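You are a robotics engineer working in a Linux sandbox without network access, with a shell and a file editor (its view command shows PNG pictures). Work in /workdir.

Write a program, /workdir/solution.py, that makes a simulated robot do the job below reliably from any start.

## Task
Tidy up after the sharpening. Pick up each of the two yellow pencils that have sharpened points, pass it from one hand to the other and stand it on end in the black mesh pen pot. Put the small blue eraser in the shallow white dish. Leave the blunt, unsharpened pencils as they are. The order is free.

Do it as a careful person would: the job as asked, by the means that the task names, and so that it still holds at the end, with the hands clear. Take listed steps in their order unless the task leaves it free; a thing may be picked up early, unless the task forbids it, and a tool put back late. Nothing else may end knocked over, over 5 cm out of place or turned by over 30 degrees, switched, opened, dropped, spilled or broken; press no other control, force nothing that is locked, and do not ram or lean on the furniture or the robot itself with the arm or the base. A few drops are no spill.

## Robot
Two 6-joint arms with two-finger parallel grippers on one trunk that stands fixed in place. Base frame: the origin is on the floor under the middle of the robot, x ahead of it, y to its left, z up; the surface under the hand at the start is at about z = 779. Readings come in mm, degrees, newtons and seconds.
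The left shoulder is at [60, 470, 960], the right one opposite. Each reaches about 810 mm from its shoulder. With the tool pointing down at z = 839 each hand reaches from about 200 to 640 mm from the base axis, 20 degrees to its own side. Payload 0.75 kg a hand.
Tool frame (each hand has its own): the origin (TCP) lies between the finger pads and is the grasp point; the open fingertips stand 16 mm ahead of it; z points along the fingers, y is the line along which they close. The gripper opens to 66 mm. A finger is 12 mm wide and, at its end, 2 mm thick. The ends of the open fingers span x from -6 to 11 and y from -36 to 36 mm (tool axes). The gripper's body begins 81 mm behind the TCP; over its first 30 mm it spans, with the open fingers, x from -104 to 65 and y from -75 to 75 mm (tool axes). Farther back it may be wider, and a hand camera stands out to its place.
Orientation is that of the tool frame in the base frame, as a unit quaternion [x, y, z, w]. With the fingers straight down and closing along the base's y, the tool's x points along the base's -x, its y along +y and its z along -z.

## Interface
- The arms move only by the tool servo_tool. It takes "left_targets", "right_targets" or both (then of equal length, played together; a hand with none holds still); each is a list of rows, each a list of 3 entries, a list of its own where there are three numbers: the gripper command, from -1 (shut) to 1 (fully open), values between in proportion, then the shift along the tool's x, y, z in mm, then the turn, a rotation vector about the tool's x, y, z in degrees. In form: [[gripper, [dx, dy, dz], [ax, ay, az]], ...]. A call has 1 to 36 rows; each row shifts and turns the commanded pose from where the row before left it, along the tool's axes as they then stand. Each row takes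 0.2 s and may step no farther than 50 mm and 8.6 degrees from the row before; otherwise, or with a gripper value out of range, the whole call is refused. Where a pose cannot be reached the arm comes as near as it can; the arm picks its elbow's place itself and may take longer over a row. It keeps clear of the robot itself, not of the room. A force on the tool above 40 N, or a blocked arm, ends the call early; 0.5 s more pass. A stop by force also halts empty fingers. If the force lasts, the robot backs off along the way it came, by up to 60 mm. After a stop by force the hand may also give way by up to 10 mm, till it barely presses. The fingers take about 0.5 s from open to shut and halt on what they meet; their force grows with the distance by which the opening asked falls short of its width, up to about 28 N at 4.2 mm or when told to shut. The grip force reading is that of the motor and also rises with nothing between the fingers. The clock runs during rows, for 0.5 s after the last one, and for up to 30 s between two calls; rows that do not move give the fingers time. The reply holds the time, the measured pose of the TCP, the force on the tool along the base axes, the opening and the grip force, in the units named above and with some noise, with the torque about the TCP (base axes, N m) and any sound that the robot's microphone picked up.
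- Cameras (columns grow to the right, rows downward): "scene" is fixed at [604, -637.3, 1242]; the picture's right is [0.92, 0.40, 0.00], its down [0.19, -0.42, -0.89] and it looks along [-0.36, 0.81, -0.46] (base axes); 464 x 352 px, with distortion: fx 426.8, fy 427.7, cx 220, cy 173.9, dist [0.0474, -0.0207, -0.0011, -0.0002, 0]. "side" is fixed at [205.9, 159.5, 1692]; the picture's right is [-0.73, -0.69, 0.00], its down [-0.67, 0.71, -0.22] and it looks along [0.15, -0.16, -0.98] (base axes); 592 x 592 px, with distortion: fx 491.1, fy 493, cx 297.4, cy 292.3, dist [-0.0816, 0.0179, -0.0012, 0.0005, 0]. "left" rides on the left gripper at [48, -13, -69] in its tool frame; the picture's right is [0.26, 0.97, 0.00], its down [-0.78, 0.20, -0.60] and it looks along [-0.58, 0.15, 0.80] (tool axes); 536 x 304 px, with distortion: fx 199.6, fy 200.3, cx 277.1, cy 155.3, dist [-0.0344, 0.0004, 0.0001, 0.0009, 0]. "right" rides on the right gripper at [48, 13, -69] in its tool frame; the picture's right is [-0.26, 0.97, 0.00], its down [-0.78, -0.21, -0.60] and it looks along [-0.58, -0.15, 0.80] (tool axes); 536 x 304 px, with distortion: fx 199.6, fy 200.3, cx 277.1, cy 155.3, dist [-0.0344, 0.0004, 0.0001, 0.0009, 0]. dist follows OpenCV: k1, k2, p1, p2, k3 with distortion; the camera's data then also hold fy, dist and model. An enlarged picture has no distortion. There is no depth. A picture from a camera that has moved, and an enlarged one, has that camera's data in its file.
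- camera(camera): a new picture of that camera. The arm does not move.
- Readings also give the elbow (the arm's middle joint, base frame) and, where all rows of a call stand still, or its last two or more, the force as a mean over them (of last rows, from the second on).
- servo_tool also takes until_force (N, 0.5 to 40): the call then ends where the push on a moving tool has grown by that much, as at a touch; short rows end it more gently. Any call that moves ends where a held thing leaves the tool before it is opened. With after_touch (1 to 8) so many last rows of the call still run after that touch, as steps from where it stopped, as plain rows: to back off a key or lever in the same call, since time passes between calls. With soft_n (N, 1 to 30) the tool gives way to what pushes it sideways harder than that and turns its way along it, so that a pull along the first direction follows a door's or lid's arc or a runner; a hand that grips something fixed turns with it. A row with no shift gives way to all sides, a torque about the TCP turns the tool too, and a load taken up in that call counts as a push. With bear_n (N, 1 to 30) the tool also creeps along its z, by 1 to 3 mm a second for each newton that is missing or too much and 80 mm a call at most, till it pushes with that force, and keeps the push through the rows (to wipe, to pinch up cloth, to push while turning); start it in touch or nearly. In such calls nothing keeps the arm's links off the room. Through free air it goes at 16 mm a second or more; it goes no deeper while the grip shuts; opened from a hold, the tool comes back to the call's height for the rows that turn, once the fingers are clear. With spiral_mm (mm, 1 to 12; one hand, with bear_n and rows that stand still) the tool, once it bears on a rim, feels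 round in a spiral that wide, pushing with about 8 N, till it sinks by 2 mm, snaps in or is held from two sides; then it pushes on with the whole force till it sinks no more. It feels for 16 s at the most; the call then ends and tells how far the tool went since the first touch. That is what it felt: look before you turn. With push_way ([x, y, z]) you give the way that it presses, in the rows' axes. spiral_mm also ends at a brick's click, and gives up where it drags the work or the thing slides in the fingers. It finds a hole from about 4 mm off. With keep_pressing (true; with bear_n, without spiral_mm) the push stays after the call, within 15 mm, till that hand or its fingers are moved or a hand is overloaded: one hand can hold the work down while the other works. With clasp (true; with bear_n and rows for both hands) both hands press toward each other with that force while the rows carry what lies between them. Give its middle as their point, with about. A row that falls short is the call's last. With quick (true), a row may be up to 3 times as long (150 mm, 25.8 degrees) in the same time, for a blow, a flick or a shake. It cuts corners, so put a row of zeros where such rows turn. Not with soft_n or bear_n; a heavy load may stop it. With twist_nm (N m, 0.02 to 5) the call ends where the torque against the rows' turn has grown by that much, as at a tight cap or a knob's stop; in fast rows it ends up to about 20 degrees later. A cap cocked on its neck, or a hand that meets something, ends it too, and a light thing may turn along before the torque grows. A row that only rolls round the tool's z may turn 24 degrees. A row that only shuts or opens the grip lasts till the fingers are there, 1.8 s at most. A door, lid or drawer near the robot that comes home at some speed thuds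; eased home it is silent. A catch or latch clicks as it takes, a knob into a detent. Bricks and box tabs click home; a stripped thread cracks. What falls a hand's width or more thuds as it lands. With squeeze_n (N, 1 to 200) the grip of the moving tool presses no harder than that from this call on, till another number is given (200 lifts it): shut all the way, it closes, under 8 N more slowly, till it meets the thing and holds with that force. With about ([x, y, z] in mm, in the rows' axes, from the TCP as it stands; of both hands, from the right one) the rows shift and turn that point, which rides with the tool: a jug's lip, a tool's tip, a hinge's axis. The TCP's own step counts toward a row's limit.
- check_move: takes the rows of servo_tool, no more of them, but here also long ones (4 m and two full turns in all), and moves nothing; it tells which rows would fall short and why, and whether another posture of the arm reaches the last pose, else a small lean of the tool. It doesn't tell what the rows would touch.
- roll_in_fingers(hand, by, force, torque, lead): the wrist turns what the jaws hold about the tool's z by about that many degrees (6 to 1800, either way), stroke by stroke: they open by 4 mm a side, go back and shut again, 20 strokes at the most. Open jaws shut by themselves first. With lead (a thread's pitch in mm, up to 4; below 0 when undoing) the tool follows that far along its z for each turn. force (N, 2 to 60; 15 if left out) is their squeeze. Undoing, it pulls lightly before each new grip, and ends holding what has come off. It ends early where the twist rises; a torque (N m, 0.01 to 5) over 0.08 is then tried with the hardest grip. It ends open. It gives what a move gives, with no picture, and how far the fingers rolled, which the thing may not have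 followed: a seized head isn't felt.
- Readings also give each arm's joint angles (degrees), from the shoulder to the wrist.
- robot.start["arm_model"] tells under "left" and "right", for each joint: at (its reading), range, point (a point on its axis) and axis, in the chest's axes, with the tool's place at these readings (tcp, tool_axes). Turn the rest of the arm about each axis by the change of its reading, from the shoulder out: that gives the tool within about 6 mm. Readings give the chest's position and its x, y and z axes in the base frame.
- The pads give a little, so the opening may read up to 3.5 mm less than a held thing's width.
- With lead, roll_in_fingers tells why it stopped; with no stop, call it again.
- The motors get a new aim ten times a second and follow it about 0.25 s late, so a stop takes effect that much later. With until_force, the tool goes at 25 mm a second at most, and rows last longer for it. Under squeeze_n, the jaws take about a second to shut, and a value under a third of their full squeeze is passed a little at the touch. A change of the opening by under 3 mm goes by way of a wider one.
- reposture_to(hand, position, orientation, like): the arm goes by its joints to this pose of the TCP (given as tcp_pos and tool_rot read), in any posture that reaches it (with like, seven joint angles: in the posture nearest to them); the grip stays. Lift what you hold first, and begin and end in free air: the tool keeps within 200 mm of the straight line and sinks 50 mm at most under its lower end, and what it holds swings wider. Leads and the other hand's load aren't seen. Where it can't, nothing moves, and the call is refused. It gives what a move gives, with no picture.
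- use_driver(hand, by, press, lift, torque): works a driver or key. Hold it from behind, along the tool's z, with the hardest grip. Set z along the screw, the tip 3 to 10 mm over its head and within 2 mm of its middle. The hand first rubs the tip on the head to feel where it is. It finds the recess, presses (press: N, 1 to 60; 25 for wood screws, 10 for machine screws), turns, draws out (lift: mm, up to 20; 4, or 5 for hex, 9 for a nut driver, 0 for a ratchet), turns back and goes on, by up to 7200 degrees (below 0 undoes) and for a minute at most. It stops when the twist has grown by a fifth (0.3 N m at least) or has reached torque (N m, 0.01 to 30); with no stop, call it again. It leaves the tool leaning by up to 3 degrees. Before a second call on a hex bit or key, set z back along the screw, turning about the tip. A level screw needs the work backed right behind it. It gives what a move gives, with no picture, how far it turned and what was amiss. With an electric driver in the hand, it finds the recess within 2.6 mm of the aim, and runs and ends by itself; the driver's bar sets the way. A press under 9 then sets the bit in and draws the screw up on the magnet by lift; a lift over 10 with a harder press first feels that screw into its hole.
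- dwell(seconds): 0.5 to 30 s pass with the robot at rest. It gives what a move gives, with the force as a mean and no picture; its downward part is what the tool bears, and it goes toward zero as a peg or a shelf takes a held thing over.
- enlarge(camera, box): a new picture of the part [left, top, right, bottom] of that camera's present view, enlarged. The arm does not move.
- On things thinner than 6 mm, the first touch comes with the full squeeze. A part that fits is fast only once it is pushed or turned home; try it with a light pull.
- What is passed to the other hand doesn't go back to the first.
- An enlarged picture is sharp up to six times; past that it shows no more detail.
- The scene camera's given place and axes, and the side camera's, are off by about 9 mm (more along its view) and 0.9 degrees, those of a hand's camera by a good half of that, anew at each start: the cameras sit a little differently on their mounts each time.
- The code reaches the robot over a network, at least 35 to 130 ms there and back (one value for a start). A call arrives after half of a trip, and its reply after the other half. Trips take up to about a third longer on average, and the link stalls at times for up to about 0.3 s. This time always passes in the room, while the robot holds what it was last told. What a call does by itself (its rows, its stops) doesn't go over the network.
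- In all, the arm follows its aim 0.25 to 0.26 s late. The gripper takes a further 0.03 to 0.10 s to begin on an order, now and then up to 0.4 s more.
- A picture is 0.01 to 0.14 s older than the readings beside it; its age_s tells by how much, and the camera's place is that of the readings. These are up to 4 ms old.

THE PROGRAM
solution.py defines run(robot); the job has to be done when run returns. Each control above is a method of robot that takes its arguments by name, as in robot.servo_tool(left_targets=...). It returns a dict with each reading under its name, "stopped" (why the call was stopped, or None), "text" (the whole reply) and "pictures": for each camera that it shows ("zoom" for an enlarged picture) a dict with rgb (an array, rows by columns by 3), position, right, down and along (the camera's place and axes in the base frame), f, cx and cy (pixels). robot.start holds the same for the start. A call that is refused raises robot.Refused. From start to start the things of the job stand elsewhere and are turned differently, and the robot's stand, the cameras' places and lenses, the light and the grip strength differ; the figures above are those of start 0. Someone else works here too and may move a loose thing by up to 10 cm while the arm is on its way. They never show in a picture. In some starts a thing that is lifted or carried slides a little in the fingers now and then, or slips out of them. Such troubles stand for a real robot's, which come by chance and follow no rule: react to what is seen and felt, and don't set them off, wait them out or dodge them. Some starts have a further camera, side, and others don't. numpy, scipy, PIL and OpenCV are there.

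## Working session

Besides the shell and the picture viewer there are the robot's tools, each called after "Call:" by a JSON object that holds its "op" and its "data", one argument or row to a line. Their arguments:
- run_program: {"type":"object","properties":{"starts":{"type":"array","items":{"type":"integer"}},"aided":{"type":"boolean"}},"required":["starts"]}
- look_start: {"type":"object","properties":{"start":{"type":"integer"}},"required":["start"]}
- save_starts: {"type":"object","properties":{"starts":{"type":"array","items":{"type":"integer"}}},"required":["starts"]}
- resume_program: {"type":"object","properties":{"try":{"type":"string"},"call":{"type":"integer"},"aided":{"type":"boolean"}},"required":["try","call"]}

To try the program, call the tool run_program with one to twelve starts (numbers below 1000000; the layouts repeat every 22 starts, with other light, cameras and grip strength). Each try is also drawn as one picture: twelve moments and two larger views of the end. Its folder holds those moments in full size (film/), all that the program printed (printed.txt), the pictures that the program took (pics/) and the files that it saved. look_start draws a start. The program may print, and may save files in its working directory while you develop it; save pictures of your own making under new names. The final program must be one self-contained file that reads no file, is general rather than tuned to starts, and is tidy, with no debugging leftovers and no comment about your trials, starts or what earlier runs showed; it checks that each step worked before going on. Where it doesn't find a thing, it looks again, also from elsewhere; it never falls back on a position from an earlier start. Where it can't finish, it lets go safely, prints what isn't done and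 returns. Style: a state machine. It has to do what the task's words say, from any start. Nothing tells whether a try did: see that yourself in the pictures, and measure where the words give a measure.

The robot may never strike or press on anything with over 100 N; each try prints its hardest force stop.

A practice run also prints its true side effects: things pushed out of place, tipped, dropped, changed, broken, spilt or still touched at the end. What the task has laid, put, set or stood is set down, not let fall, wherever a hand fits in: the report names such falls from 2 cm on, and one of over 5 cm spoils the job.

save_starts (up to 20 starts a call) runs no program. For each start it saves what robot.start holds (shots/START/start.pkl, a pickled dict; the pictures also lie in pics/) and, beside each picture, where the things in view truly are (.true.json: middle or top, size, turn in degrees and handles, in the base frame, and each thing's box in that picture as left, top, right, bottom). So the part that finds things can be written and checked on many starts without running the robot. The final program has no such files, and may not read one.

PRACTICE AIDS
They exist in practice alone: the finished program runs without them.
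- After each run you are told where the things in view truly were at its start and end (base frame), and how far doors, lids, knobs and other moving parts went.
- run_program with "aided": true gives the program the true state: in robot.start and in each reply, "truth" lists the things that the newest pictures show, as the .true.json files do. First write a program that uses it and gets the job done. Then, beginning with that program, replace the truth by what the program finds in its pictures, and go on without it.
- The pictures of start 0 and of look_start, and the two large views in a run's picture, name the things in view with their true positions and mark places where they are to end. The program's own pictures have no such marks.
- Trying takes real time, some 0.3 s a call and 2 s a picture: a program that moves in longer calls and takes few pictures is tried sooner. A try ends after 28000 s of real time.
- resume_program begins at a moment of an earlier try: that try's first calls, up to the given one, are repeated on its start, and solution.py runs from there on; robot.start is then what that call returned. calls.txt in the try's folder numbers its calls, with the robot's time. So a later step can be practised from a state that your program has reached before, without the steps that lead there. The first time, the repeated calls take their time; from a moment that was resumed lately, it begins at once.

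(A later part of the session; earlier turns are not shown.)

```bash
cd /workdir && ls && wc -l solution.py task.py base.py vision.py && cmp task.py old/task_023.py; grep -n "#dev" solution.py | head; ls runs | tail -30
```

```text
__pycache__
base.py
build.py
dev.py
exp.py
head.txt
hooks.txt
lagan.py
mont.py
notes.txt
o1.txt
o2.txt
old
ov.py
pics
rep.py
runs
shots
show.py
solution.py
start0
sv.py
sv2.py
t1.py
t10.py
t11.py
t12.py
t13.py
t14.py
t15.py
t16.py
t17.py
t18.py
t19.py
t2.py
t20.py
t21.py
t22.py
t23.py
t24.py
t25.py
t26.py
t27.py
t28.py
t3.py
t30.py
t4.py
t5.py
t6.py
t7.py
t8.py
t9.py
task.py
td.py
v
vision.py
x_depth.txt
x_drop.txt
x_noside.txt
x_rep.txt
x_zoom.txt
  1450 solution.py
   793 task.py
   238 base.py
   452 vision.py
  2933 total
019_start96
019_start97
019_start99
020_start0
020_start1
020_start2
020_start3
020_start4
020_start5
020_start6
020_start7
021_start1
021_start10
021_start12
021_start16
021_start17
021_start18
021_start19
021_start20
021_start21
021_start3
022_start3
023_start25
023_start26
023_start27
023_start28
023_start3
023_start33
023_start34
023_start35
```

Call:
{"op": "run_program", "data": {
  "starts": [111]
}}

```text
start 111: the program ran to its end; ended at 346 s after 225 calls; force stops 0; side effects: none; picture: runs/025_start111/film.png
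truly, at the start (base frame, mm): sharpened pencil middle [510.0, -30.0, 789.0], turned 180.0 degrees; pen pot top [641.0, 85.0, 764.0], turned -130.0 degrees; sharpened pencil middle [509.0, -105.0, 789.0], turned -174.0 degrees; small block eraser middle [495.0, -246.0, 789.0], turned 109.0 degrees; eraser dish middle [371.0, 191.0, 770.0], turned -10.0 degrees; steel ruler middle [353.0, -121.0, 780.0], turned -90.0 degrees; small block eraser middle [349.0, 180.0, 768.0], turned 2.0 degrees; small block eraser middle [388.0, 173.0, 768.0], turned -7.0 degrees; small block eraser middle [354.0, 209.0, 768.0], turned -16.0 degrees; electric pencil sharpener middle [373.0, 341.0, 840.0], turned -96.0 degrees; sticky note middle [550.0, -152.0, 785.0], turned -84.0 degrees; shavings bin middle [360.0, 353.0, 859.0], turned -96.0 degrees; small barrel plug middle [364.0, 287.0, 781.0], turned -6.0 degrees; square work board middle [561.0, -151.0, 782.0], turned -89.0 degrees
truly, at the end (base frame, mm): sharpened pencil middle [660.0, 80.0, 842.0], turned 154.0 degrees; pen pot top [641.0, 85.0, 764.0], turned -130.0 degrees; sharpened pencil middle [656.0, 71.0, 842.0], turned 155.0 degrees; small block eraser middle [398.0, 202.0, 768.0], turned -10.0 degrees; eraser dish middle [374.0, 193.0, 770.0], turned -10.0 degrees; shavings bin middle [360.0, 353.0, 859.0], turned -96.0 degrees; electric pencil sharpener middle [373.0, 341.0, 840.0], turned -96.0 degrees; small barrel plug middle [364.0, 287.0, 781.0], turned -6.0 degrees; small block eraser middle [357.0, 210.0, 768.0], turned -16.0 degrees; small block eraser middle [352.0, 181.0, 768.0], turned 2.0 degrees; steel ruler middle [353.0, -121.0, 780.0], turned -90.0 degrees; small block eraser middle [391.0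, 174.0, 768.0], turned -7.0 degrees; sharpener lead middle [448.0, 422.0, 771.0]; extension cord middle [434.0, 331.0, 710.0]; sticky note middle [551.0, -153.0, 785.0], turned -84.0 degrees; square work board middle [563.0, -152.0, 782.0], turned -89.0 degrees
```

```bash
cd /workdir && cp solution.py old/solution_025_final.py && cat head.txt && cat base.py
```

```text
"""Stand the two sharpened pencils in the pen pot, passing each from hand to hand, and put the blue eraser in the dish."""
import contextlib
import copy
import itertools
from collections import namedtuple
from enum import Enum, auto

import cv2
import numpy as np
from scipy import ndimage
from scipy.spatial.transform import Rotation
import itertools
import numpy as np
from scipy.spatial.transform import Rotation

UP = np.array([0.0, 0.0, 1.0])
FINGERS_DOWN = np.diag([-1.0, 1.0, -1.0])
FULL_GAP = 66.0
TIP = 16.0


class Trouble(Exception):
    """A step did not work out."""


def unit(v):
    return np.asarray(v, float) / np.linalg.norm(v)


def turn(rotvec_deg):
    return Rotation.from_rotvec(np.radians(rotvec_deg)).as_matrix()


def turn_of(matrix):
    return np.degrees(Rotation.from_matrix(matrix).as_rotvec())


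def heading(v):
    return float(np.degrees(np.arctan2(v[1], v[0])))


def level(deg):
    return np.array([np.cos(np.radians(deg)), np.sin(np.radians(deg)), 0.0])


def wrap(deg, period=360.0):
    return (deg + period / 2) % period - period / 2


def attitude(yaw, tilt=0.0, roll=0.0):
    """Tool axes with the fingers swung from straight down by tilt towards the heading yaw."""
    return turn([0, 0, yaw]) @ turn([0, -tilt, 0]) @ FINGERS_DOWN @ turn([0, 0, roll])


class Chain:
    """Kinematics of one arm (waist, shoulder, elbow, spherical wrist), from the robot's own model."""

    USED = [0, 1, 3, 4, 5, 6]

    def __init__(self, start, side):
        model = start["arm_model"][side]
        home = np.array(model["at"], float)[self.USED]
        points = np.array(model["point"], float)[self.USED] + start["chest position"]
        axes = np.array(model["axis"], float)[self.USED]
        tool = np.array(model["tool_axes"], float)
        self.limits = np.array(model["range"], float)[self.USED]
        self.shoulder = points[1]
        upper, fore = points[2] - points[1], points[4] - points[2]
        self.upper, self.fore = np.linalg.norm(upper), np.linalg.norm(fore)
        self.hand = np.linalg.norm(model["tcp"] + np.array(start["chest position"]) - points[4])
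        yaw = heading(upper + fore)
        across = np.cross(UP, level(yaw))
        self.sign = np.sign([axes[0, 2], axes[1] @ across, axes[2] @ across, axes[3] @ fore, axes[4] @ across, axes[5] @ tool[2]])
        dips = [np.degrees(np.arctan2(-v[2], v @ level(yaw))) for v in (upper, fore)]
        self.zero = np.array([yaw, dips[0], dips[1] - dips[0], 0, 0, 0]) - np.r_[(self.sign * home)[:3], 0, 0, 0]
        self.mount = attitude(0, 90)

    def pose(self, q):
        yaw, dip, bend, *wrist = self.zero + self.sign * q
        upper, fore = (turn([0, 0, yaw]) @ turn([0, d, 0]) for d in (dip, dip + bend))
        rot = fore @ Rotation.from_euler("XYX", wrist, degrees=True).as_matrix() @ self.mount
        return self.shoulder + self.upper * upper[:, 0] + self.fore * fore[:, 0] + self.hand * rot[:, 2], rot

    def spare(self, pos, rot):
        """How much farther the wrist could get from the shoulder than it is in a pose."""
        return self.upper + self.fore - np.linalg.norm(pos - self.hand * rot[:, 2] - self.shoulder)

    def solve(self, pos, rot, margin=8.0):
        """Joint angles for a tool pose, elbow up and forearm unflipped, or None."""
        wrist = pos - self.hand * rot[:, 2] - self.shoulder
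        far = np.linalg.norm(wrist)
        if not 120 < far < self.upper + self.fore - margin:
            return None
        at_shoulder, at_wrist = (np.degrees(np.arccos((a * a + far * far - b * b) / (2 * a * far)))
                                 for a, b in ((self.upper, self.fore), (self.fore, self.upper)))
        yaw, dip, bend = heading(wrist), -np.degrees(np.arcsin(wrist[2] / far)) - at_shoulder, at_shoulder + at_wrist
        rest = (turn([0, 0, yaw]) @ turn([0, dip + bend, 0])).T @ rot @ self.mount.T
        twist = 0.0 if abs(rest[1, 0]) < 0.008 else wrap(np.degrees(np.arctan2(rest[1, 0], -rest[2, 0])), 180)
        rest = turn([-twist, 0, 0]) @ rest
        pitch, roll = np.degrees([np.arctan2(-rest[2, 0], rest[0, 0]), np.arctan2(-rest[1, 2], rest[1, 1])])
        q = (np.array([yaw, dip, bend, twist, pitch, roll]) - self.zero) * self.sign
        return q if np.all(q > self.limits[:, 0] + 3) and np.all(q < self.limits[:, 1] - 3) else None


class Arm:
    """One arm. It leads each joint by the lag that the joint's friction has shown."""

    LAG = np.array([[-0.15, -1.9, -0.6, -0.2, -0.3, -0.3], [0.15, 0.6, 0.4, 0.2, 0.3, 0.3]])

    def __init__(self, robot, side):
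        self.robot, self.side = robot, side
        self.chain = Chain(robot.start, side)
        self.read(robot.start)
        self.lag = self.LAG.copy()
        self.grip = 1.0
        self.resync()

    def read(self, reply):
        self.pos = np.array(reply[self.side + "_tcp_pos"], float)
        self.rot = Rotation.from_quat(reply[self.side + "_tool_rot"]).as_matrix()
        self.q = np.array(reply[self.side + "_joint angles"], float)[Chain.USED]
        finer = self.chain.solve(self.pos, self.rot, 0.0)
        if finer is not None and np.abs(finer - self.q).max() < 3:
            self.q = finer
        self.gap = float(reply[self.side + "_finger_gap"])
        self.force = np.array(reply[self.side + "_wrist_force"], float)
        self.last = reply

    def resync(self):
        self.aim, self.lead = self.q.copy(), np.zeros(6)

    def facing(self, pos, tilt=0.0, roll=0.0):
        """Tool axes with the fingers in the arm's own upright plane through pos."""
        return attitude(heading(pos - self.chain.shoulder), tilt, roll)

    def aligned(self, point, way, own_point, own_way):
        """The pose in the arm's own plane that puts a held line, given in the tool's axes, on a line in the room."""
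        skew = np.arctan(own_way[1] / own_way[0])
        radius, pos = own_way[0] / np.cos(skew), point
        for _ in range(4):
            want = turn([0, 0, -heading(pos - self.chain.shoulder)]) @ way
            spin = np.arcsin(np.clip(want[1] / radius, -1, 1))
            tilt = wrap(180 + np.degrees(np.arctan2(radius * np.cos(spin), own_way[2]) - np.arctan2(want[0], want[2])))
            pos = point - self.facing(pos, tilt, np.degrees(spin - skew)) @ own_point
        return pos, self.facing(pos, tilt, np.degrees(spin - skew))

    def reaches(self, pos, rot, margin=8.0):
        return self.chain.solve(np.asarray(pos, float), rot, margin) is not None

    def joints_for(self, pos, rot):
        q = self.chain.solve(pos, rot, 3.0)
        if q is None:
            raise Trouble(f"the {self.side} hand cannot reach {np.round(pos)}")
        return q

    def move(self, pos, rot=None, speed=170.0, straight=False, within=None):
        """Go to a pose, easing in and out; with within, correct until the tool is that near."""
        here, now = self.chain.pose(self.aim)
        rot = now if rot is None else rot
        goal, swing = self.joints_for(pos, rot), turn_of(now.T @ rot)
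        length = max(np.linalg.norm(pos - here), 4.5 * np.abs(goal - self.aim).max())
        count = int(np.ceil(max(7.5 * length / speed, np.sqrt(length / 3), 1)))
        path = []
        for share in (1 - np.cos(np.pi * np.arange(1, count) / count)) / 2:
            q = self.chain.solve(here + (pos - here) * share, now @ turn(swing * share), 1.0) if straight else None
            path.append(self.aim + (goal - self.aim) * share if q is None else q)
        for attempt in range(4):
            before = self.q
            self.follow([goal] if attempt else path + [goal], self.q if attempt else self.aim)
            self.learn_lag(before)
            if np.linalg.norm(self.pos - pos) < (within or 25.0):
                break
        if np.linalg.norm(self.pos - pos) > 25:
            self.resync()
            raise Trouble(f"the {self.side} hand stayed behind")

    def load(self, q):
        """Factors on the lags: the shoulder's, when it lifts, grows with the reach."""
        factors = np.ones((2, 6))
        factors[0, 1] = np.clip((np.linalg.norm((self.chain.pose(q)[0] - self.chain.shoulder)[:2]) - 150) / 450, 0.3, 1.3)
        return factors

    def follow(self, path, last, slack=False):
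        """Run through joint angles. Each joint is led the way it goes from last on, or with slack hardly at all."""
        rows, (pos, rot) = [], self.chain.pose(self.aim + self.lead)
        for q in path:
            lags = self.lag * self.load(q)
            self.lead = [0.35, 0.65] @ lags if slack else np.clip(self.lead + 12 * (q - last), *lags)
            self.aim = last = q
            to_pos, to_rot = self.chain.pose(q + self.lead)
            swing = turn_of(rot.T @ to_rot)
            parts = int(max(np.linalg.norm(to_pos - pos) // 48, np.linalg.norm(swing) // 8.3)) + 1
            for k in range(parts):
                shift = (rot @ turn(swing * k / parts)).T @ (to_pos - pos) / parts
                rows.append([self.grip, shift.tolist(), (swing / parts).tolist()])
            pos, rot = to_pos, to_rot
        self.send(rows + self.rest(2))

    def learn_lag(self, before):
        load = self.load(self.aim)
        shown = (self.aim + self.lead - self.q) / load
        for j, (k, way) in itertools.product((0, 1, 2, 4), enumerate((-1, 1))):
            slid = way * (self.q[j] - before[j]) > 0.3 and way * (shown[k, j] - self.lag[1 - k, j]) > 0
            if np.isclose(self.lead[j], self.lag[k, j] * load[k, j]) and (slid or way * (shown[k, j] - self.lag[k, j]) > 0):
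                self.lag[k, j] += 0.7 * (np.clip(shown[k, j], *sorted([0.0, 2.5 * self.LAG[k, j]])) - self.lag[k, j])

    def touch_down(self, depth, step=3.0):
        """Sink in short steps until the hand no longer follows, then take the weight off. Tells whether it touched."""
        pos, rot = self.chain.pose(self.aim)
        heights = []
        for sunk in np.arange(step, depth + step, step):
            self.follow([self.joints_for(pos - sunk * UP, rot)], self.aim)
            heights.append(self.pos[2])
            if len(heights) > 3 and heights[-3] - heights[-1] < 0.4 * step:
                note('touch', np.diff(heights), self.force[2]) #dev
                self.follow([self.q], self.q, slack=True)
                return True
        note('no touch', np.diff(heights), self.force[2]) #dev
        return False

    def rest(self, count):
        return [[self.grip, [0, 0, 0], [0, 0, 0]]] * count

    def send(self, rows):
        for first in range(0, len(rows), 36):
            self.accept(self.robot.servo_tool(**{self.side + "_targets": rows[first:first + 36]}))
            if any("out of reach" in key for key in self.last):
                return self.catch_up()

    def accept(self, reply):
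        self.read(reply)
        if reply["stopped"]:
            self.resync()
            raise Trouble(f"the {self.side} arm was stopped: {reply['stopped']}")

    def catch_up(self):
        """Go to the last aim by the joints. That finishes rows that fell short, and makes the commanded pose known again after a stop."""
        q = self.aim + self.lead
        pos, rot = self.chain.pose(q)
        note('catch up', {k: v for k, v in self.last.items() if 'reach' in k}, pos - self.pos) #dev
        self.resync()
        reply = self.robot.reposture_to(hand=self.side, position=pos.tolist(), orientation=Rotation.from_matrix(rot).as_quat().tolist(),
                                        like=np.insert(q, 2, 0.0).tolist())
        self.aim = q
        self.accept(reply)

    def open_to(self, gap):
        self.grip = float(np.clip(2 * gap / FULL_GAP - 1, -1, 1))
        self.send(self.rest(2))
```

```bash
cd /workdir && sed -n 1,400p task.py
```

```text
import contextlib
from enum import Enum, auto
from base import *
from vision import *

# Levels and the part of the bench that is searched, in the base frame.
TABLE, BOARD = 760.0, 785.0
AREA_MIDDLE, AREA_HALF = np.array([450.0, -30.0]), np.array([230.0, 340.0])
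SWEEP = np.array([(470, -130), (480, -290), (330, -200), (610, -170), (340, 130), (480, 130), (610, 80), (450, 0), (300, -10), (470, 250)])
EASY_RANGE, FULL_RANGE = 670.0, 720.0
TALL_FROM_Y, OVER_TALL = 200.0, TABLE + 205    # the sharpener stands on the left, so looks there are taken from higher up

# Places in the tool's axes.
CAMERA, PAD, TAKING_PLACE = np.array([48.0, 0.0, -69.0]), np.array([1.0, 0.0, 12.0]), np.array([0.0, 0.0, 7.0])

PENCILS_WANTED = 2
LOW_GRIP, HIGH_GRIP = -45.0, 62.0    # from the pencil's middle up to the giving and to the taking hand
TAKING_TILT, LEAN = 74.0, 13.0       # the pencil is set down leaning away from the hand, so that it settles that way
PENCIL_GAPS, ERASER_GAPS = (1.2, 10.0), (4.5, 33.0)
ERASER_TILTS = (3, 10, 17, 24, 30, 36)
WOOD_REDNESS = 0.125

Held = namedtuple("Held", "name gaps middle way")


def box_points(*spans):
    axes = [np.linspace(low, high, int((high - low) / 25) + 2) for low, high in spans]
    return np.stack(np.meshgrid(*axes), -1).reshape(-1, 3)


BODY = np.vstack([box_points((-35, 35), (-75, 75), (-180, -81)), box_points((-104, 65), (-30, 30), (-130, -81)),
                  box_points((35, 65), (-30, 30), (-81, -60)), box_points((-8, 8), (-45, 45), (-80, -15)),
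                  box_points((-5, 5), (-22, 22), (-15, TIP))])


class NotFound(Trouble):
    """A whole search has come to nothing."""


class Hand(Arm):
    """An arm with its camera and what it holds."""

    def __init__(self, robot, side):
        super().__init__(robot, side)
        self.gains = white_balance(robot.start["pictures"][side])
        self.mount = View(robot.start["pictures"][side], self.gains)
        self.mount.pos, self.mount.rot = self.rot.T @ (self.mount.pos - self.pos), self.rot.T @ self.mount.rot
        self.brightest = self.mount.rgb.mean(-1) * self.is_open()
        self.shift, self.calibrated = np.zeros(3), False
        self.home = np.array([270.0, np.sign(self.chain.shoulder[1]) * 240, 1050.0])
        self.held, self.hold_tries = None, 0

    def is_open(self):
        return self.gap > FULL_GAP - 1.5

    def holds(self, name):
        return self.held is not None and self.held.name == name

    def bearing(self, place):
        return heading(place - self.chain.shoulder)

    def range_to(self, place):
        return np.linalg.norm((place - self.chain.shoulder)[:2])

    def drawn_in(self, place, rot):
        """A place at the same height, as much nearer to the shoulder as it takes to keep the elbow well bent."""
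        places = (place - back * level(self.bearing(place)) for back in range(0, 200, 10))
        return next((nearer for nearer in places if self.reaches(nearer, rot, 28.0)), place)

    def look(self):
        """A picture, with the camera's place corrected by where it sees its own fingertips."""
        view = View(self.robot.camera(camera=self.side)["pictures"][self.side], self.gains)
        if self.is_open() and not self.calibrated:
            self.brightest = np.maximum(self.brightest, view.rgb.mean(-1))
            shift, contrast = fit_fingertips(self.mount, self.brightest)
            if contrast > 45:
                self.shift, self.calibrated = shift, True
            note('calib', self.side, shift, contrast) #dev
        self.rot = view.rot @ self.mount.rot.T
        self.pos = view.pos - self.rot @ self.mount.pos
        view.pos += view.rot @ self.shift
        bodies = list(finger_corners(self.gap, 50.0))
        if self.holds("eraser"):
            middle, way = self.held.middle, self.held.way
            ends = eraser_ends(view, self.pos + self.rot @ middle, self.rot @ way, self.rot[:, 1])
            note('eraser ends', ends, middle) #dev
            if ends is not None:
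                self.held = self.held._replace(middle=middle + ends.mean() * way)
                bodies.append(np.array([middle + end * way + [0, side * (self.gap / 2 + 3), 0] for end in ends for side in (-1, 1)]))
        hide(view, [self.pos + body @ self.rot.T for body in bodies])
        keep(view) #dev
        return view

    def enlarge(self, view, points):
        """An enlarged picture of the part of the last view that holds the points."""
        pixels = view.project(points)
        middle = np.clip((pixels.min(0) + pixels.max(0)) / 2, 30, view.size - 30)
        half = np.maximum((pixels.max(0) - pixels.min(0)) / 2, 28)
        box = np.r_[np.maximum(middle - half, 0), np.minimum(middle + half, view.size)]
        closer = View(self.robot.enlarge(camera=self.side, box=box.astype(int).tolist())["pictures"]["zoom"], self.gains)
        closer.pos += closer.rot @ self.shift
        keep(closer) #dev
        return closer

    def check_hold(self):
        if self.held and self.gap < self.held.gaps[0]:
            name, self.held = self.held.name, None
            raise Trouble(f"the {name} is not in the {self.side} hand")

    def grasp(self, name, gaps, middle, way):
        self.open_to(0.0)
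        note('grasp', self.side, self.gap, self.rot.T @ (middle - self.pos), self.rot.T @ way) #dev
        if not gaps[0] < self.gap < gaps[1]:
            self.open_to(self.gap + 25)
            raise Trouble(f"the {self.side} hand did not get the {name}")
        flat = np.array([1.0, 0.0, 1.0])
        self.held = Held(name, gaps, self.rot.T @ (middle - self.pos) * flat, unit(self.rot.T @ way * flat))
        self.hold_tries = 3

    def release(self, gap):
        self.check_hold()
        self.held = None
        self.open_to(gap)

    def back_off(self, far):
        """Draw the fingers back along their own direction, by far or by as much as the arm allows."""
        pos, rot = self.chain.pose(self.aim)
        goals = [goal for back in np.arange(far, 0, -10) if self.reaches(goal := pos - back * rot[:, 2], rot, 3.0)]
        if goals:
            self.move(goals[0], straight=True)

    def outline(self):
        """Points all over the hand and a pencil in it, in the tool's axes."""
        if self.holds("pencil"):
            return np.vstack([BODY, self.held.middle + np.linspace(-0.5, 0.5, 20)[:, None] * PENCIL_LENGTH * self.held.way])
        return BODY


class State(Enum):
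    SURVEY = auto()
    CHOOSE = auto()
    PICK_PENCIL = auto()
    PASS_PENCIL = auto()
    STAND_PENCIL = auto()
    CHECK_POT = auto()
    PICK_ERASER = auto()
    PLACE_ERASER = auto()
    CHECK_DISH = auto()
    LAY_DOWN = auto()
    RECOVER = auto()
    FINISH = auto()
    END = auto()


class Job:
    """The right hand picks things up and the left hand puts them away. Each state is a method that names the next."""

    def __init__(self, robot):
        self.robot = robot
        self.left, self.right = self.hands = Hand(robot, "left"), Hand(robot, "right")
        self.pot = self.dish = self.eraser = None
        self.pot_lost = self.pot_changed = self.eraser_done = False
        self.relayed = False     # the eraser has just been laid down for the left hand
        self.dish_view = None    # the picture in which the dish was found
        self.lifted = 0          # how often a pencil has been picked up
        self.passed = 0          # pencils that are known to have been passed
        self.untouched = None    # the pencil that lay beside the one that was picked up
        self.lost_at = None      # where a pencil was last held
        self.standing = []       # foot and direction of the pencils in the pot, from the middle of its floor
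        self.bare = []           # places where a pencil lay before it was first picked up
        self.task, self.tries = "pencil", {"pencil": 12, "eraser": 9, "recovery": 30}

    def run(self):
        state = State.SURVEY
        while state is not State.END:
            note('==', state.name) #dev
            try:
                state = getattr(self, state.name.lower())()
            except (Trouble, self.robot.Refused) as trouble:
                print(f"{state.name}: {trouble}")
                self.tries[self.task] -= 2 * isinstance(trouble, NotFound)
                self.tries["recovery"] -= 1
                if self.tries["recovery"] < 6:
                    self.tries.update(pencil=0, eraser=0)
                state = State.RECOVER if self.tries["recovery"] > 0 else State.END
        if len(self.standing) < PENCILS_WANTED:
            print(f"Not done: {PENCILS_WANTED - len(self.standing)} of the sharpened pencils not seen standing in the pot.")
        if not self.eraser_done:
            print("Not done: the blue eraser is not seen in the dish.")

    # Moving without touching anything

    def room(self, hand, pos, rot):
        """How far a pose keeps the hand from the pot and the pencils in it."""
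        if self.pot is None:
            return np.inf
        points = pos - self.pot + hand.outline() @ rot.T
        rooms = [np.maximum(np.hypot(points[:, 0], points[:, 1]) - POT_RADIUS, points[:, 2] - POT_DEPTH).min()]
        half = PENCIL_LENGTH / 2
        return min(rooms + [line_distance(points, foot + half * way, way, half).min() - 12 for foot, way in self.standing])

    def travel(self, hand, pos, rot, **options):
        """Go to a pose, by way of a greater height where the pot is in the way."""
        here, now = hand.chain.pose(hand.aim)
        routes = []
        for lift in (0, 40, 80, 120, 160):
            top = min(here[2], pos[2]) + lift
            stops = [(hand.drawn_in(np.r_[p[:2], top], r) if top > p[2] else p, r) for p, r in ((here, now), (pos, rot))]
            ends = [hand.chain.solve(*stop, 3.0) for stop in stops]
            if ends[0] is not None and ends[1] is not None:
                room = min(self.room(hand, *hand.chain.pose(q)) for q in np.linspace(*ends, 14))
                routes.append((min(room, 22.0) - lift / 50, stops))
        for stop in max(routes, key=lambda route: route[0])[1] if routes else []:
            if min(np.linalg.norm(stop[0] - here), np.linalg.norm(stop[0] - pos)) > 1:
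                hand.move(*stop)
        hand.move(pos, rot, **options)
        hand.check_hold()

    def rise(self, hand, height):
        """Straight up, drawing the hand in as far as its reach demands."""
        pos, rot = hand.chain.pose(hand.aim)
        goal = hand.drawn_in(np.r_[pos[:2], height], rot)
        if pos[2] < height and hand.reaches(goal, rot):
            hand.move(goal, rot, straight=True)
        hand.check_hold()

    def withdraw(self, hand):
        """Out of the other hand's way and the cameras' view."""
        with_pencil = hand.holds("pencil")
        home = hand.home + 90 * with_pencil * UP
        if np.linalg.norm(hand.pos - home) > 25:
            self.rise(hand, TABLE + 290 if with_pencil else BOARD + 110)
            self.travel(hand, home, hand.facing(home, 55 if with_pencil else 25))

    def look_at(self, hand, target, yaws, distance, angle, tilts=(4, 14, 24, 34, 44)):
        """A picture with the target at a distance, and at an angle from the fingers' direction. None if no pose serves."""
        sight = CAMERA + turn([0, -angle, 0]) @ [0, 0, distance]
        for margin, yaw, tilt in itertools.product((30.0, 18.0, 8.0), yaws, tilts):
            rot = attitude(yaw, tilt)
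            pos = target - rot @ sight
            pos[2] = max(pos[2], OVER_TALL * (pos[1] > TALL_FROM_Y))
            if hand.reaches(pos, rot, margin) and self.room(hand, pos, rot) > 15:
                self.travel(hand, pos, rot)
                return hand.look()
        return None

    # Finding things

    def fixed_views(self):
        return [View(self.robot.camera(camera=name)["pictures"][name], white_balance(first))
                for name, first in self.robot.start["pictures"].items() if name not in ("left", "right")]

    def hand_for(self, hands, place):
        """The first of the hands that has a place within its range; any other of them makes way."""
        chosen = next((hand for hand in hands if hand.range_to(place) < EASY_RANGE), min(hands, key=lambda hand: hand.range_to(place)))
        for hand in hands:
            if hand is not chosen and np.linalg.norm((hand.pos - place)[:2]) < 330:
                self.withdraw(hand)
        return chosen

    def leads(self, hands, finder, z, known):
        """Likely places: the last known one, then what the fixed cameras show, then what a sweep of the hands shows."""
        if known is not None:
            yield known
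        for again in (False, True):
            for hand in hands if again else []:
                self.withdraw(hand)
            found = [seen for view in self.fixed_views() for seen in finder(view, np.r_[AREA_MIDDLE, z], AREA_HALF)]
            note('leads', [(round(float(f.score), 2), f.pos[:2].round().tolist()) for f in sorted(found, key=lambda seen: -seen.score)[:4]]) #dev
            yield from sorted(found, key=lambda seen: -seen.score)[:3]
        start = hands[0].home if known is None else known.pos
        for spot in sorted((np.r_[xy, z] for xy in SWEEP), key=lambda spot: np.linalg.norm((spot - start)[:2])):
            hand = self.hand_for(hands, spot)
            view = self.look_at(hand, spot, [hand.bearing(spot)], 340, 15)
            if view:
                yield from sorted(finder(view, spot, (150, 150)), key=lambda seen: -seen.score)[:2]

    def locate(self, name, hands, finder, z, inspect, known=None):
        """Follow the leads until a close look bears one out. Gives the hand that looked and what it saw."""
        tried = []
        for lead in self.leads(hands, finder, z, known):
            if any(np.linalg.norm(lead.pos[:2] - other) < 25 for other in tried):
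                continue
            tried.append(lead.pos[:2])
            swings = [0, 25, -25]
            for _ in range(5):
                hand = self.hand_for(hands, lead.pos)
                aim, (lead, sure) = lead.pos, inspect(hand, lead, hand.bearing(lead.pos) + swings[0])
                note('inspect', name, hand.side, aim, lead, sure) #dev
                if lead is None or not sure and len(swings) == 1:
                    break
                if not sure:
                    swings.pop(0)
                elif np.linalg.norm((lead.pos - aim)[:2]) < 28:
                    if hand.calibrated:
                        return hand, lead
                    self.calibrate(hand)
        raise NotFound(f"no {name} was found")

    def calibrate(self, hand):
        """Look about until both open fingertips have been seen against something light."""
        for spot in sorted((np.r_[xy, BOARD] for xy in SWEEP), key=hand.range_to)[:6]:
            if not hand.calibrated:
                self.look_at(hand, spot, [hand.bearing(spot)], 290, 26)
        hand.calibrated = True

    def locate_pot(self, hand):
        known = None if self.pot is None else Sighting(1.0, self.pot, 0.0)
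        self.pot = self.locate("pot", [hand], find_pots, TABLE + POT_FLOOR, self.inspect_pot, known)[1].pos
        self.pot_lost = False
        self.withdraw(hand)

    def locate_dish(self):
        known, self.dish = self.dish, None
        self.dish = self.locate("dish", [self.left], find_dishes, TABLE + DISH_RIM, self.inspect_dish, known)[1]

    def inspect_pot(self, hand, lead, yaw):
        view = self.look_at(hand, lead.pos, [yaw], 370, 13, (20, 30, 40, 50))
        found = find_pots(view, lead.pos, (120, 120)) if view else []
        seen = max(found, key=lambda seen: seen.score, default=None)
        return seen, seen and seen.score > 0.45 and fit_rim(view, seen.pos).score > 0.18

    def inspect_dish(self, hand, lead, yaw):
        place = np.r_[lead.pos[:2], TABLE + DISH_RIM]
        self.dish_view = view = self.look_at(hand, place, [yaw], 280, 14)
        found = find_dishes(view, place, (110, 110)) if view else []
        if not found or found[0].score < 0.62:
            return None, False
        seen = fit_dish(view, found[0])
        note('dish scores', found[0].score, seen.score) #dev
        return seen, seen.score > 0.5 and found[0].score + seen.score > 1.4

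    def inspect_eraser(self, hand, lead, yaw):
        view = self.look_at(hand, lead.pos, [yaw], 230, 14)
        seen = max(find_erasers(view, lead.pos, (130, 130)) if view else [], key=lambda seen: seen.score, default=None)
        return seen, seen and seen.score > 0.4

    def lying_pencils(self, view, middle, half):
        """Pencils within a hand's range that are not in the pot; the clear ones near the pot score best."""
        return [seen._replace(score=min(seen.score, 0.6) - np.linalg.norm(seen.pos - self.pot) / 2000)
                for seen in find_pencils(view, middle, half)
                if min(hand.range_to(seen.pos) for hand in self.hands) < FULL_RANGE
                and line_distance(np.r_[self.pot[:2], seen.pos[2]], seen.pos, level(seen.yaw), 120) > 25]

    def is_sharpened(self, hand, view, trace):
        """Whether a pencil's paint ends in a reddish cone of bare wood. In doubt, an enlarged picture decides."""
        if max(trace.beyond) <= WOOD_REDNESS:
            way = unit(trace.ends[1] - trace.ends[0])
            trace = trace_pencil(hand.enlarge(view, trace.ends + np.outer([-35, 35], way)), trace.ends.mean(0), way, 8, 4)
            note('enlarged point', trace and np.array(trace.beyond)) #dev
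        return trace is not None and max(trace.beyond) > WOOD_REDNESS

    def inspect_pencil(self, hand, lead, yaw):
        view = self.look_at(hand, lead.pos, [yaw + wrap(lead.yaw - yaw, 180), yaw], 250, 27)
        found = self.lying_pencils(view, lead.pos, (110, 110)) if view else []
        sharpened = []
        for seen in sorted(found, key=lambda seen: np.linalg.norm(seen.pos - lead.pos))[:4]:
            trace = trace_pencil(view, seen.pos, level(seen.yaw), 12, 6)
            if trace:
                a, b = (view.on_level(end, lead.pos[2]) for end in trace.ends)
                note('pencil', seen.score, (a + b) / 2, np.linalg.norm(b - a), np.array(trace.beyond)) #dev
                if abs(np.linalg.norm(b - a) / PAINT_LENGTH - 1) < 0.25 and self.is_sharpened(hand, view, trace):
                    sharpened.append(Sighting(trace.strength, (a + b) / 2, heading(b - a)))
        if not self.lifted and len(sharpened) > 1:
            self.untouched = sharpened[1]
        return (sharpened[0], True) if sharpened else (None, False)

    # Picking up and setting down

    def grip_options(self, hand, place, yaw, tilts):
        """Cost and tilt of each way in which the hand reaches a grip. A stretched or twisted arm and a near pot cost more."""
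        for rank, tilt in enumerate(tilts):
            rot = attitude(yaw, tilt)
            pos = place - rot @ PAD
            if hand.reaches(pos + 55 * UP, rot, 14.0) and hand.reaches(pos - 25 * UP, rot, 14.0):
                twist, stretch = abs(wrap(yaw - hand.bearing(place))), max(0.0, 45 - hand.chain.spare(pos + 25 * UP, rot))
                yield 2 * rank + twist / 30 + stretch ** 2 / 40 + max(0.0, 25 - self.room(hand, pos, rot)), tilt

    def grip_pose(self, hand, choices, tilts):
        """Of the grips (cost, place, yaw), the cheapest that the hand reaches: place, yaw, tilt."""
        options = [(cost + more, place, yaw, tilt) for cost, place, yaw in choices for more, tilt in self.grip_options(hand, place, yaw, tilts)]
        note('grip pose', min(options, key=lambda option: option[0], default=None)) #dev
        return min(options, key=lambda option: option[0])[1:] if options else None

    def hover(self, hand, place, yaw, tilt, height):
        rot = attitude(yaw, tilt)
        self.travel(hand, place - rot @ (hand.held.middle if hand.holds("eraser") else PAD) + height * UP, rot, within=2.5)

    def straddle(self, hand, grip, gap, slack, refind):
        """Bring the open fingers down on either side of a lying thing, looking on the way. Gives its place and yaw."""
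        if grip is None:
            raise Trouble(f"the {hand.side} hand cannot get there")
        place, yaw, tilt = grip
        hand.grip = 2 * gap / FULL_GAP - 1
        for height in (55, 26):
            self.hover(hand, place, yaw, tilt, height)
            place, yaw = refind(hand.look(), place, yaw)
        aim = place
        for attempt in range(3):
            self.hover(hand, aim, yaw, tilt, 13 if attempt else 18)
```

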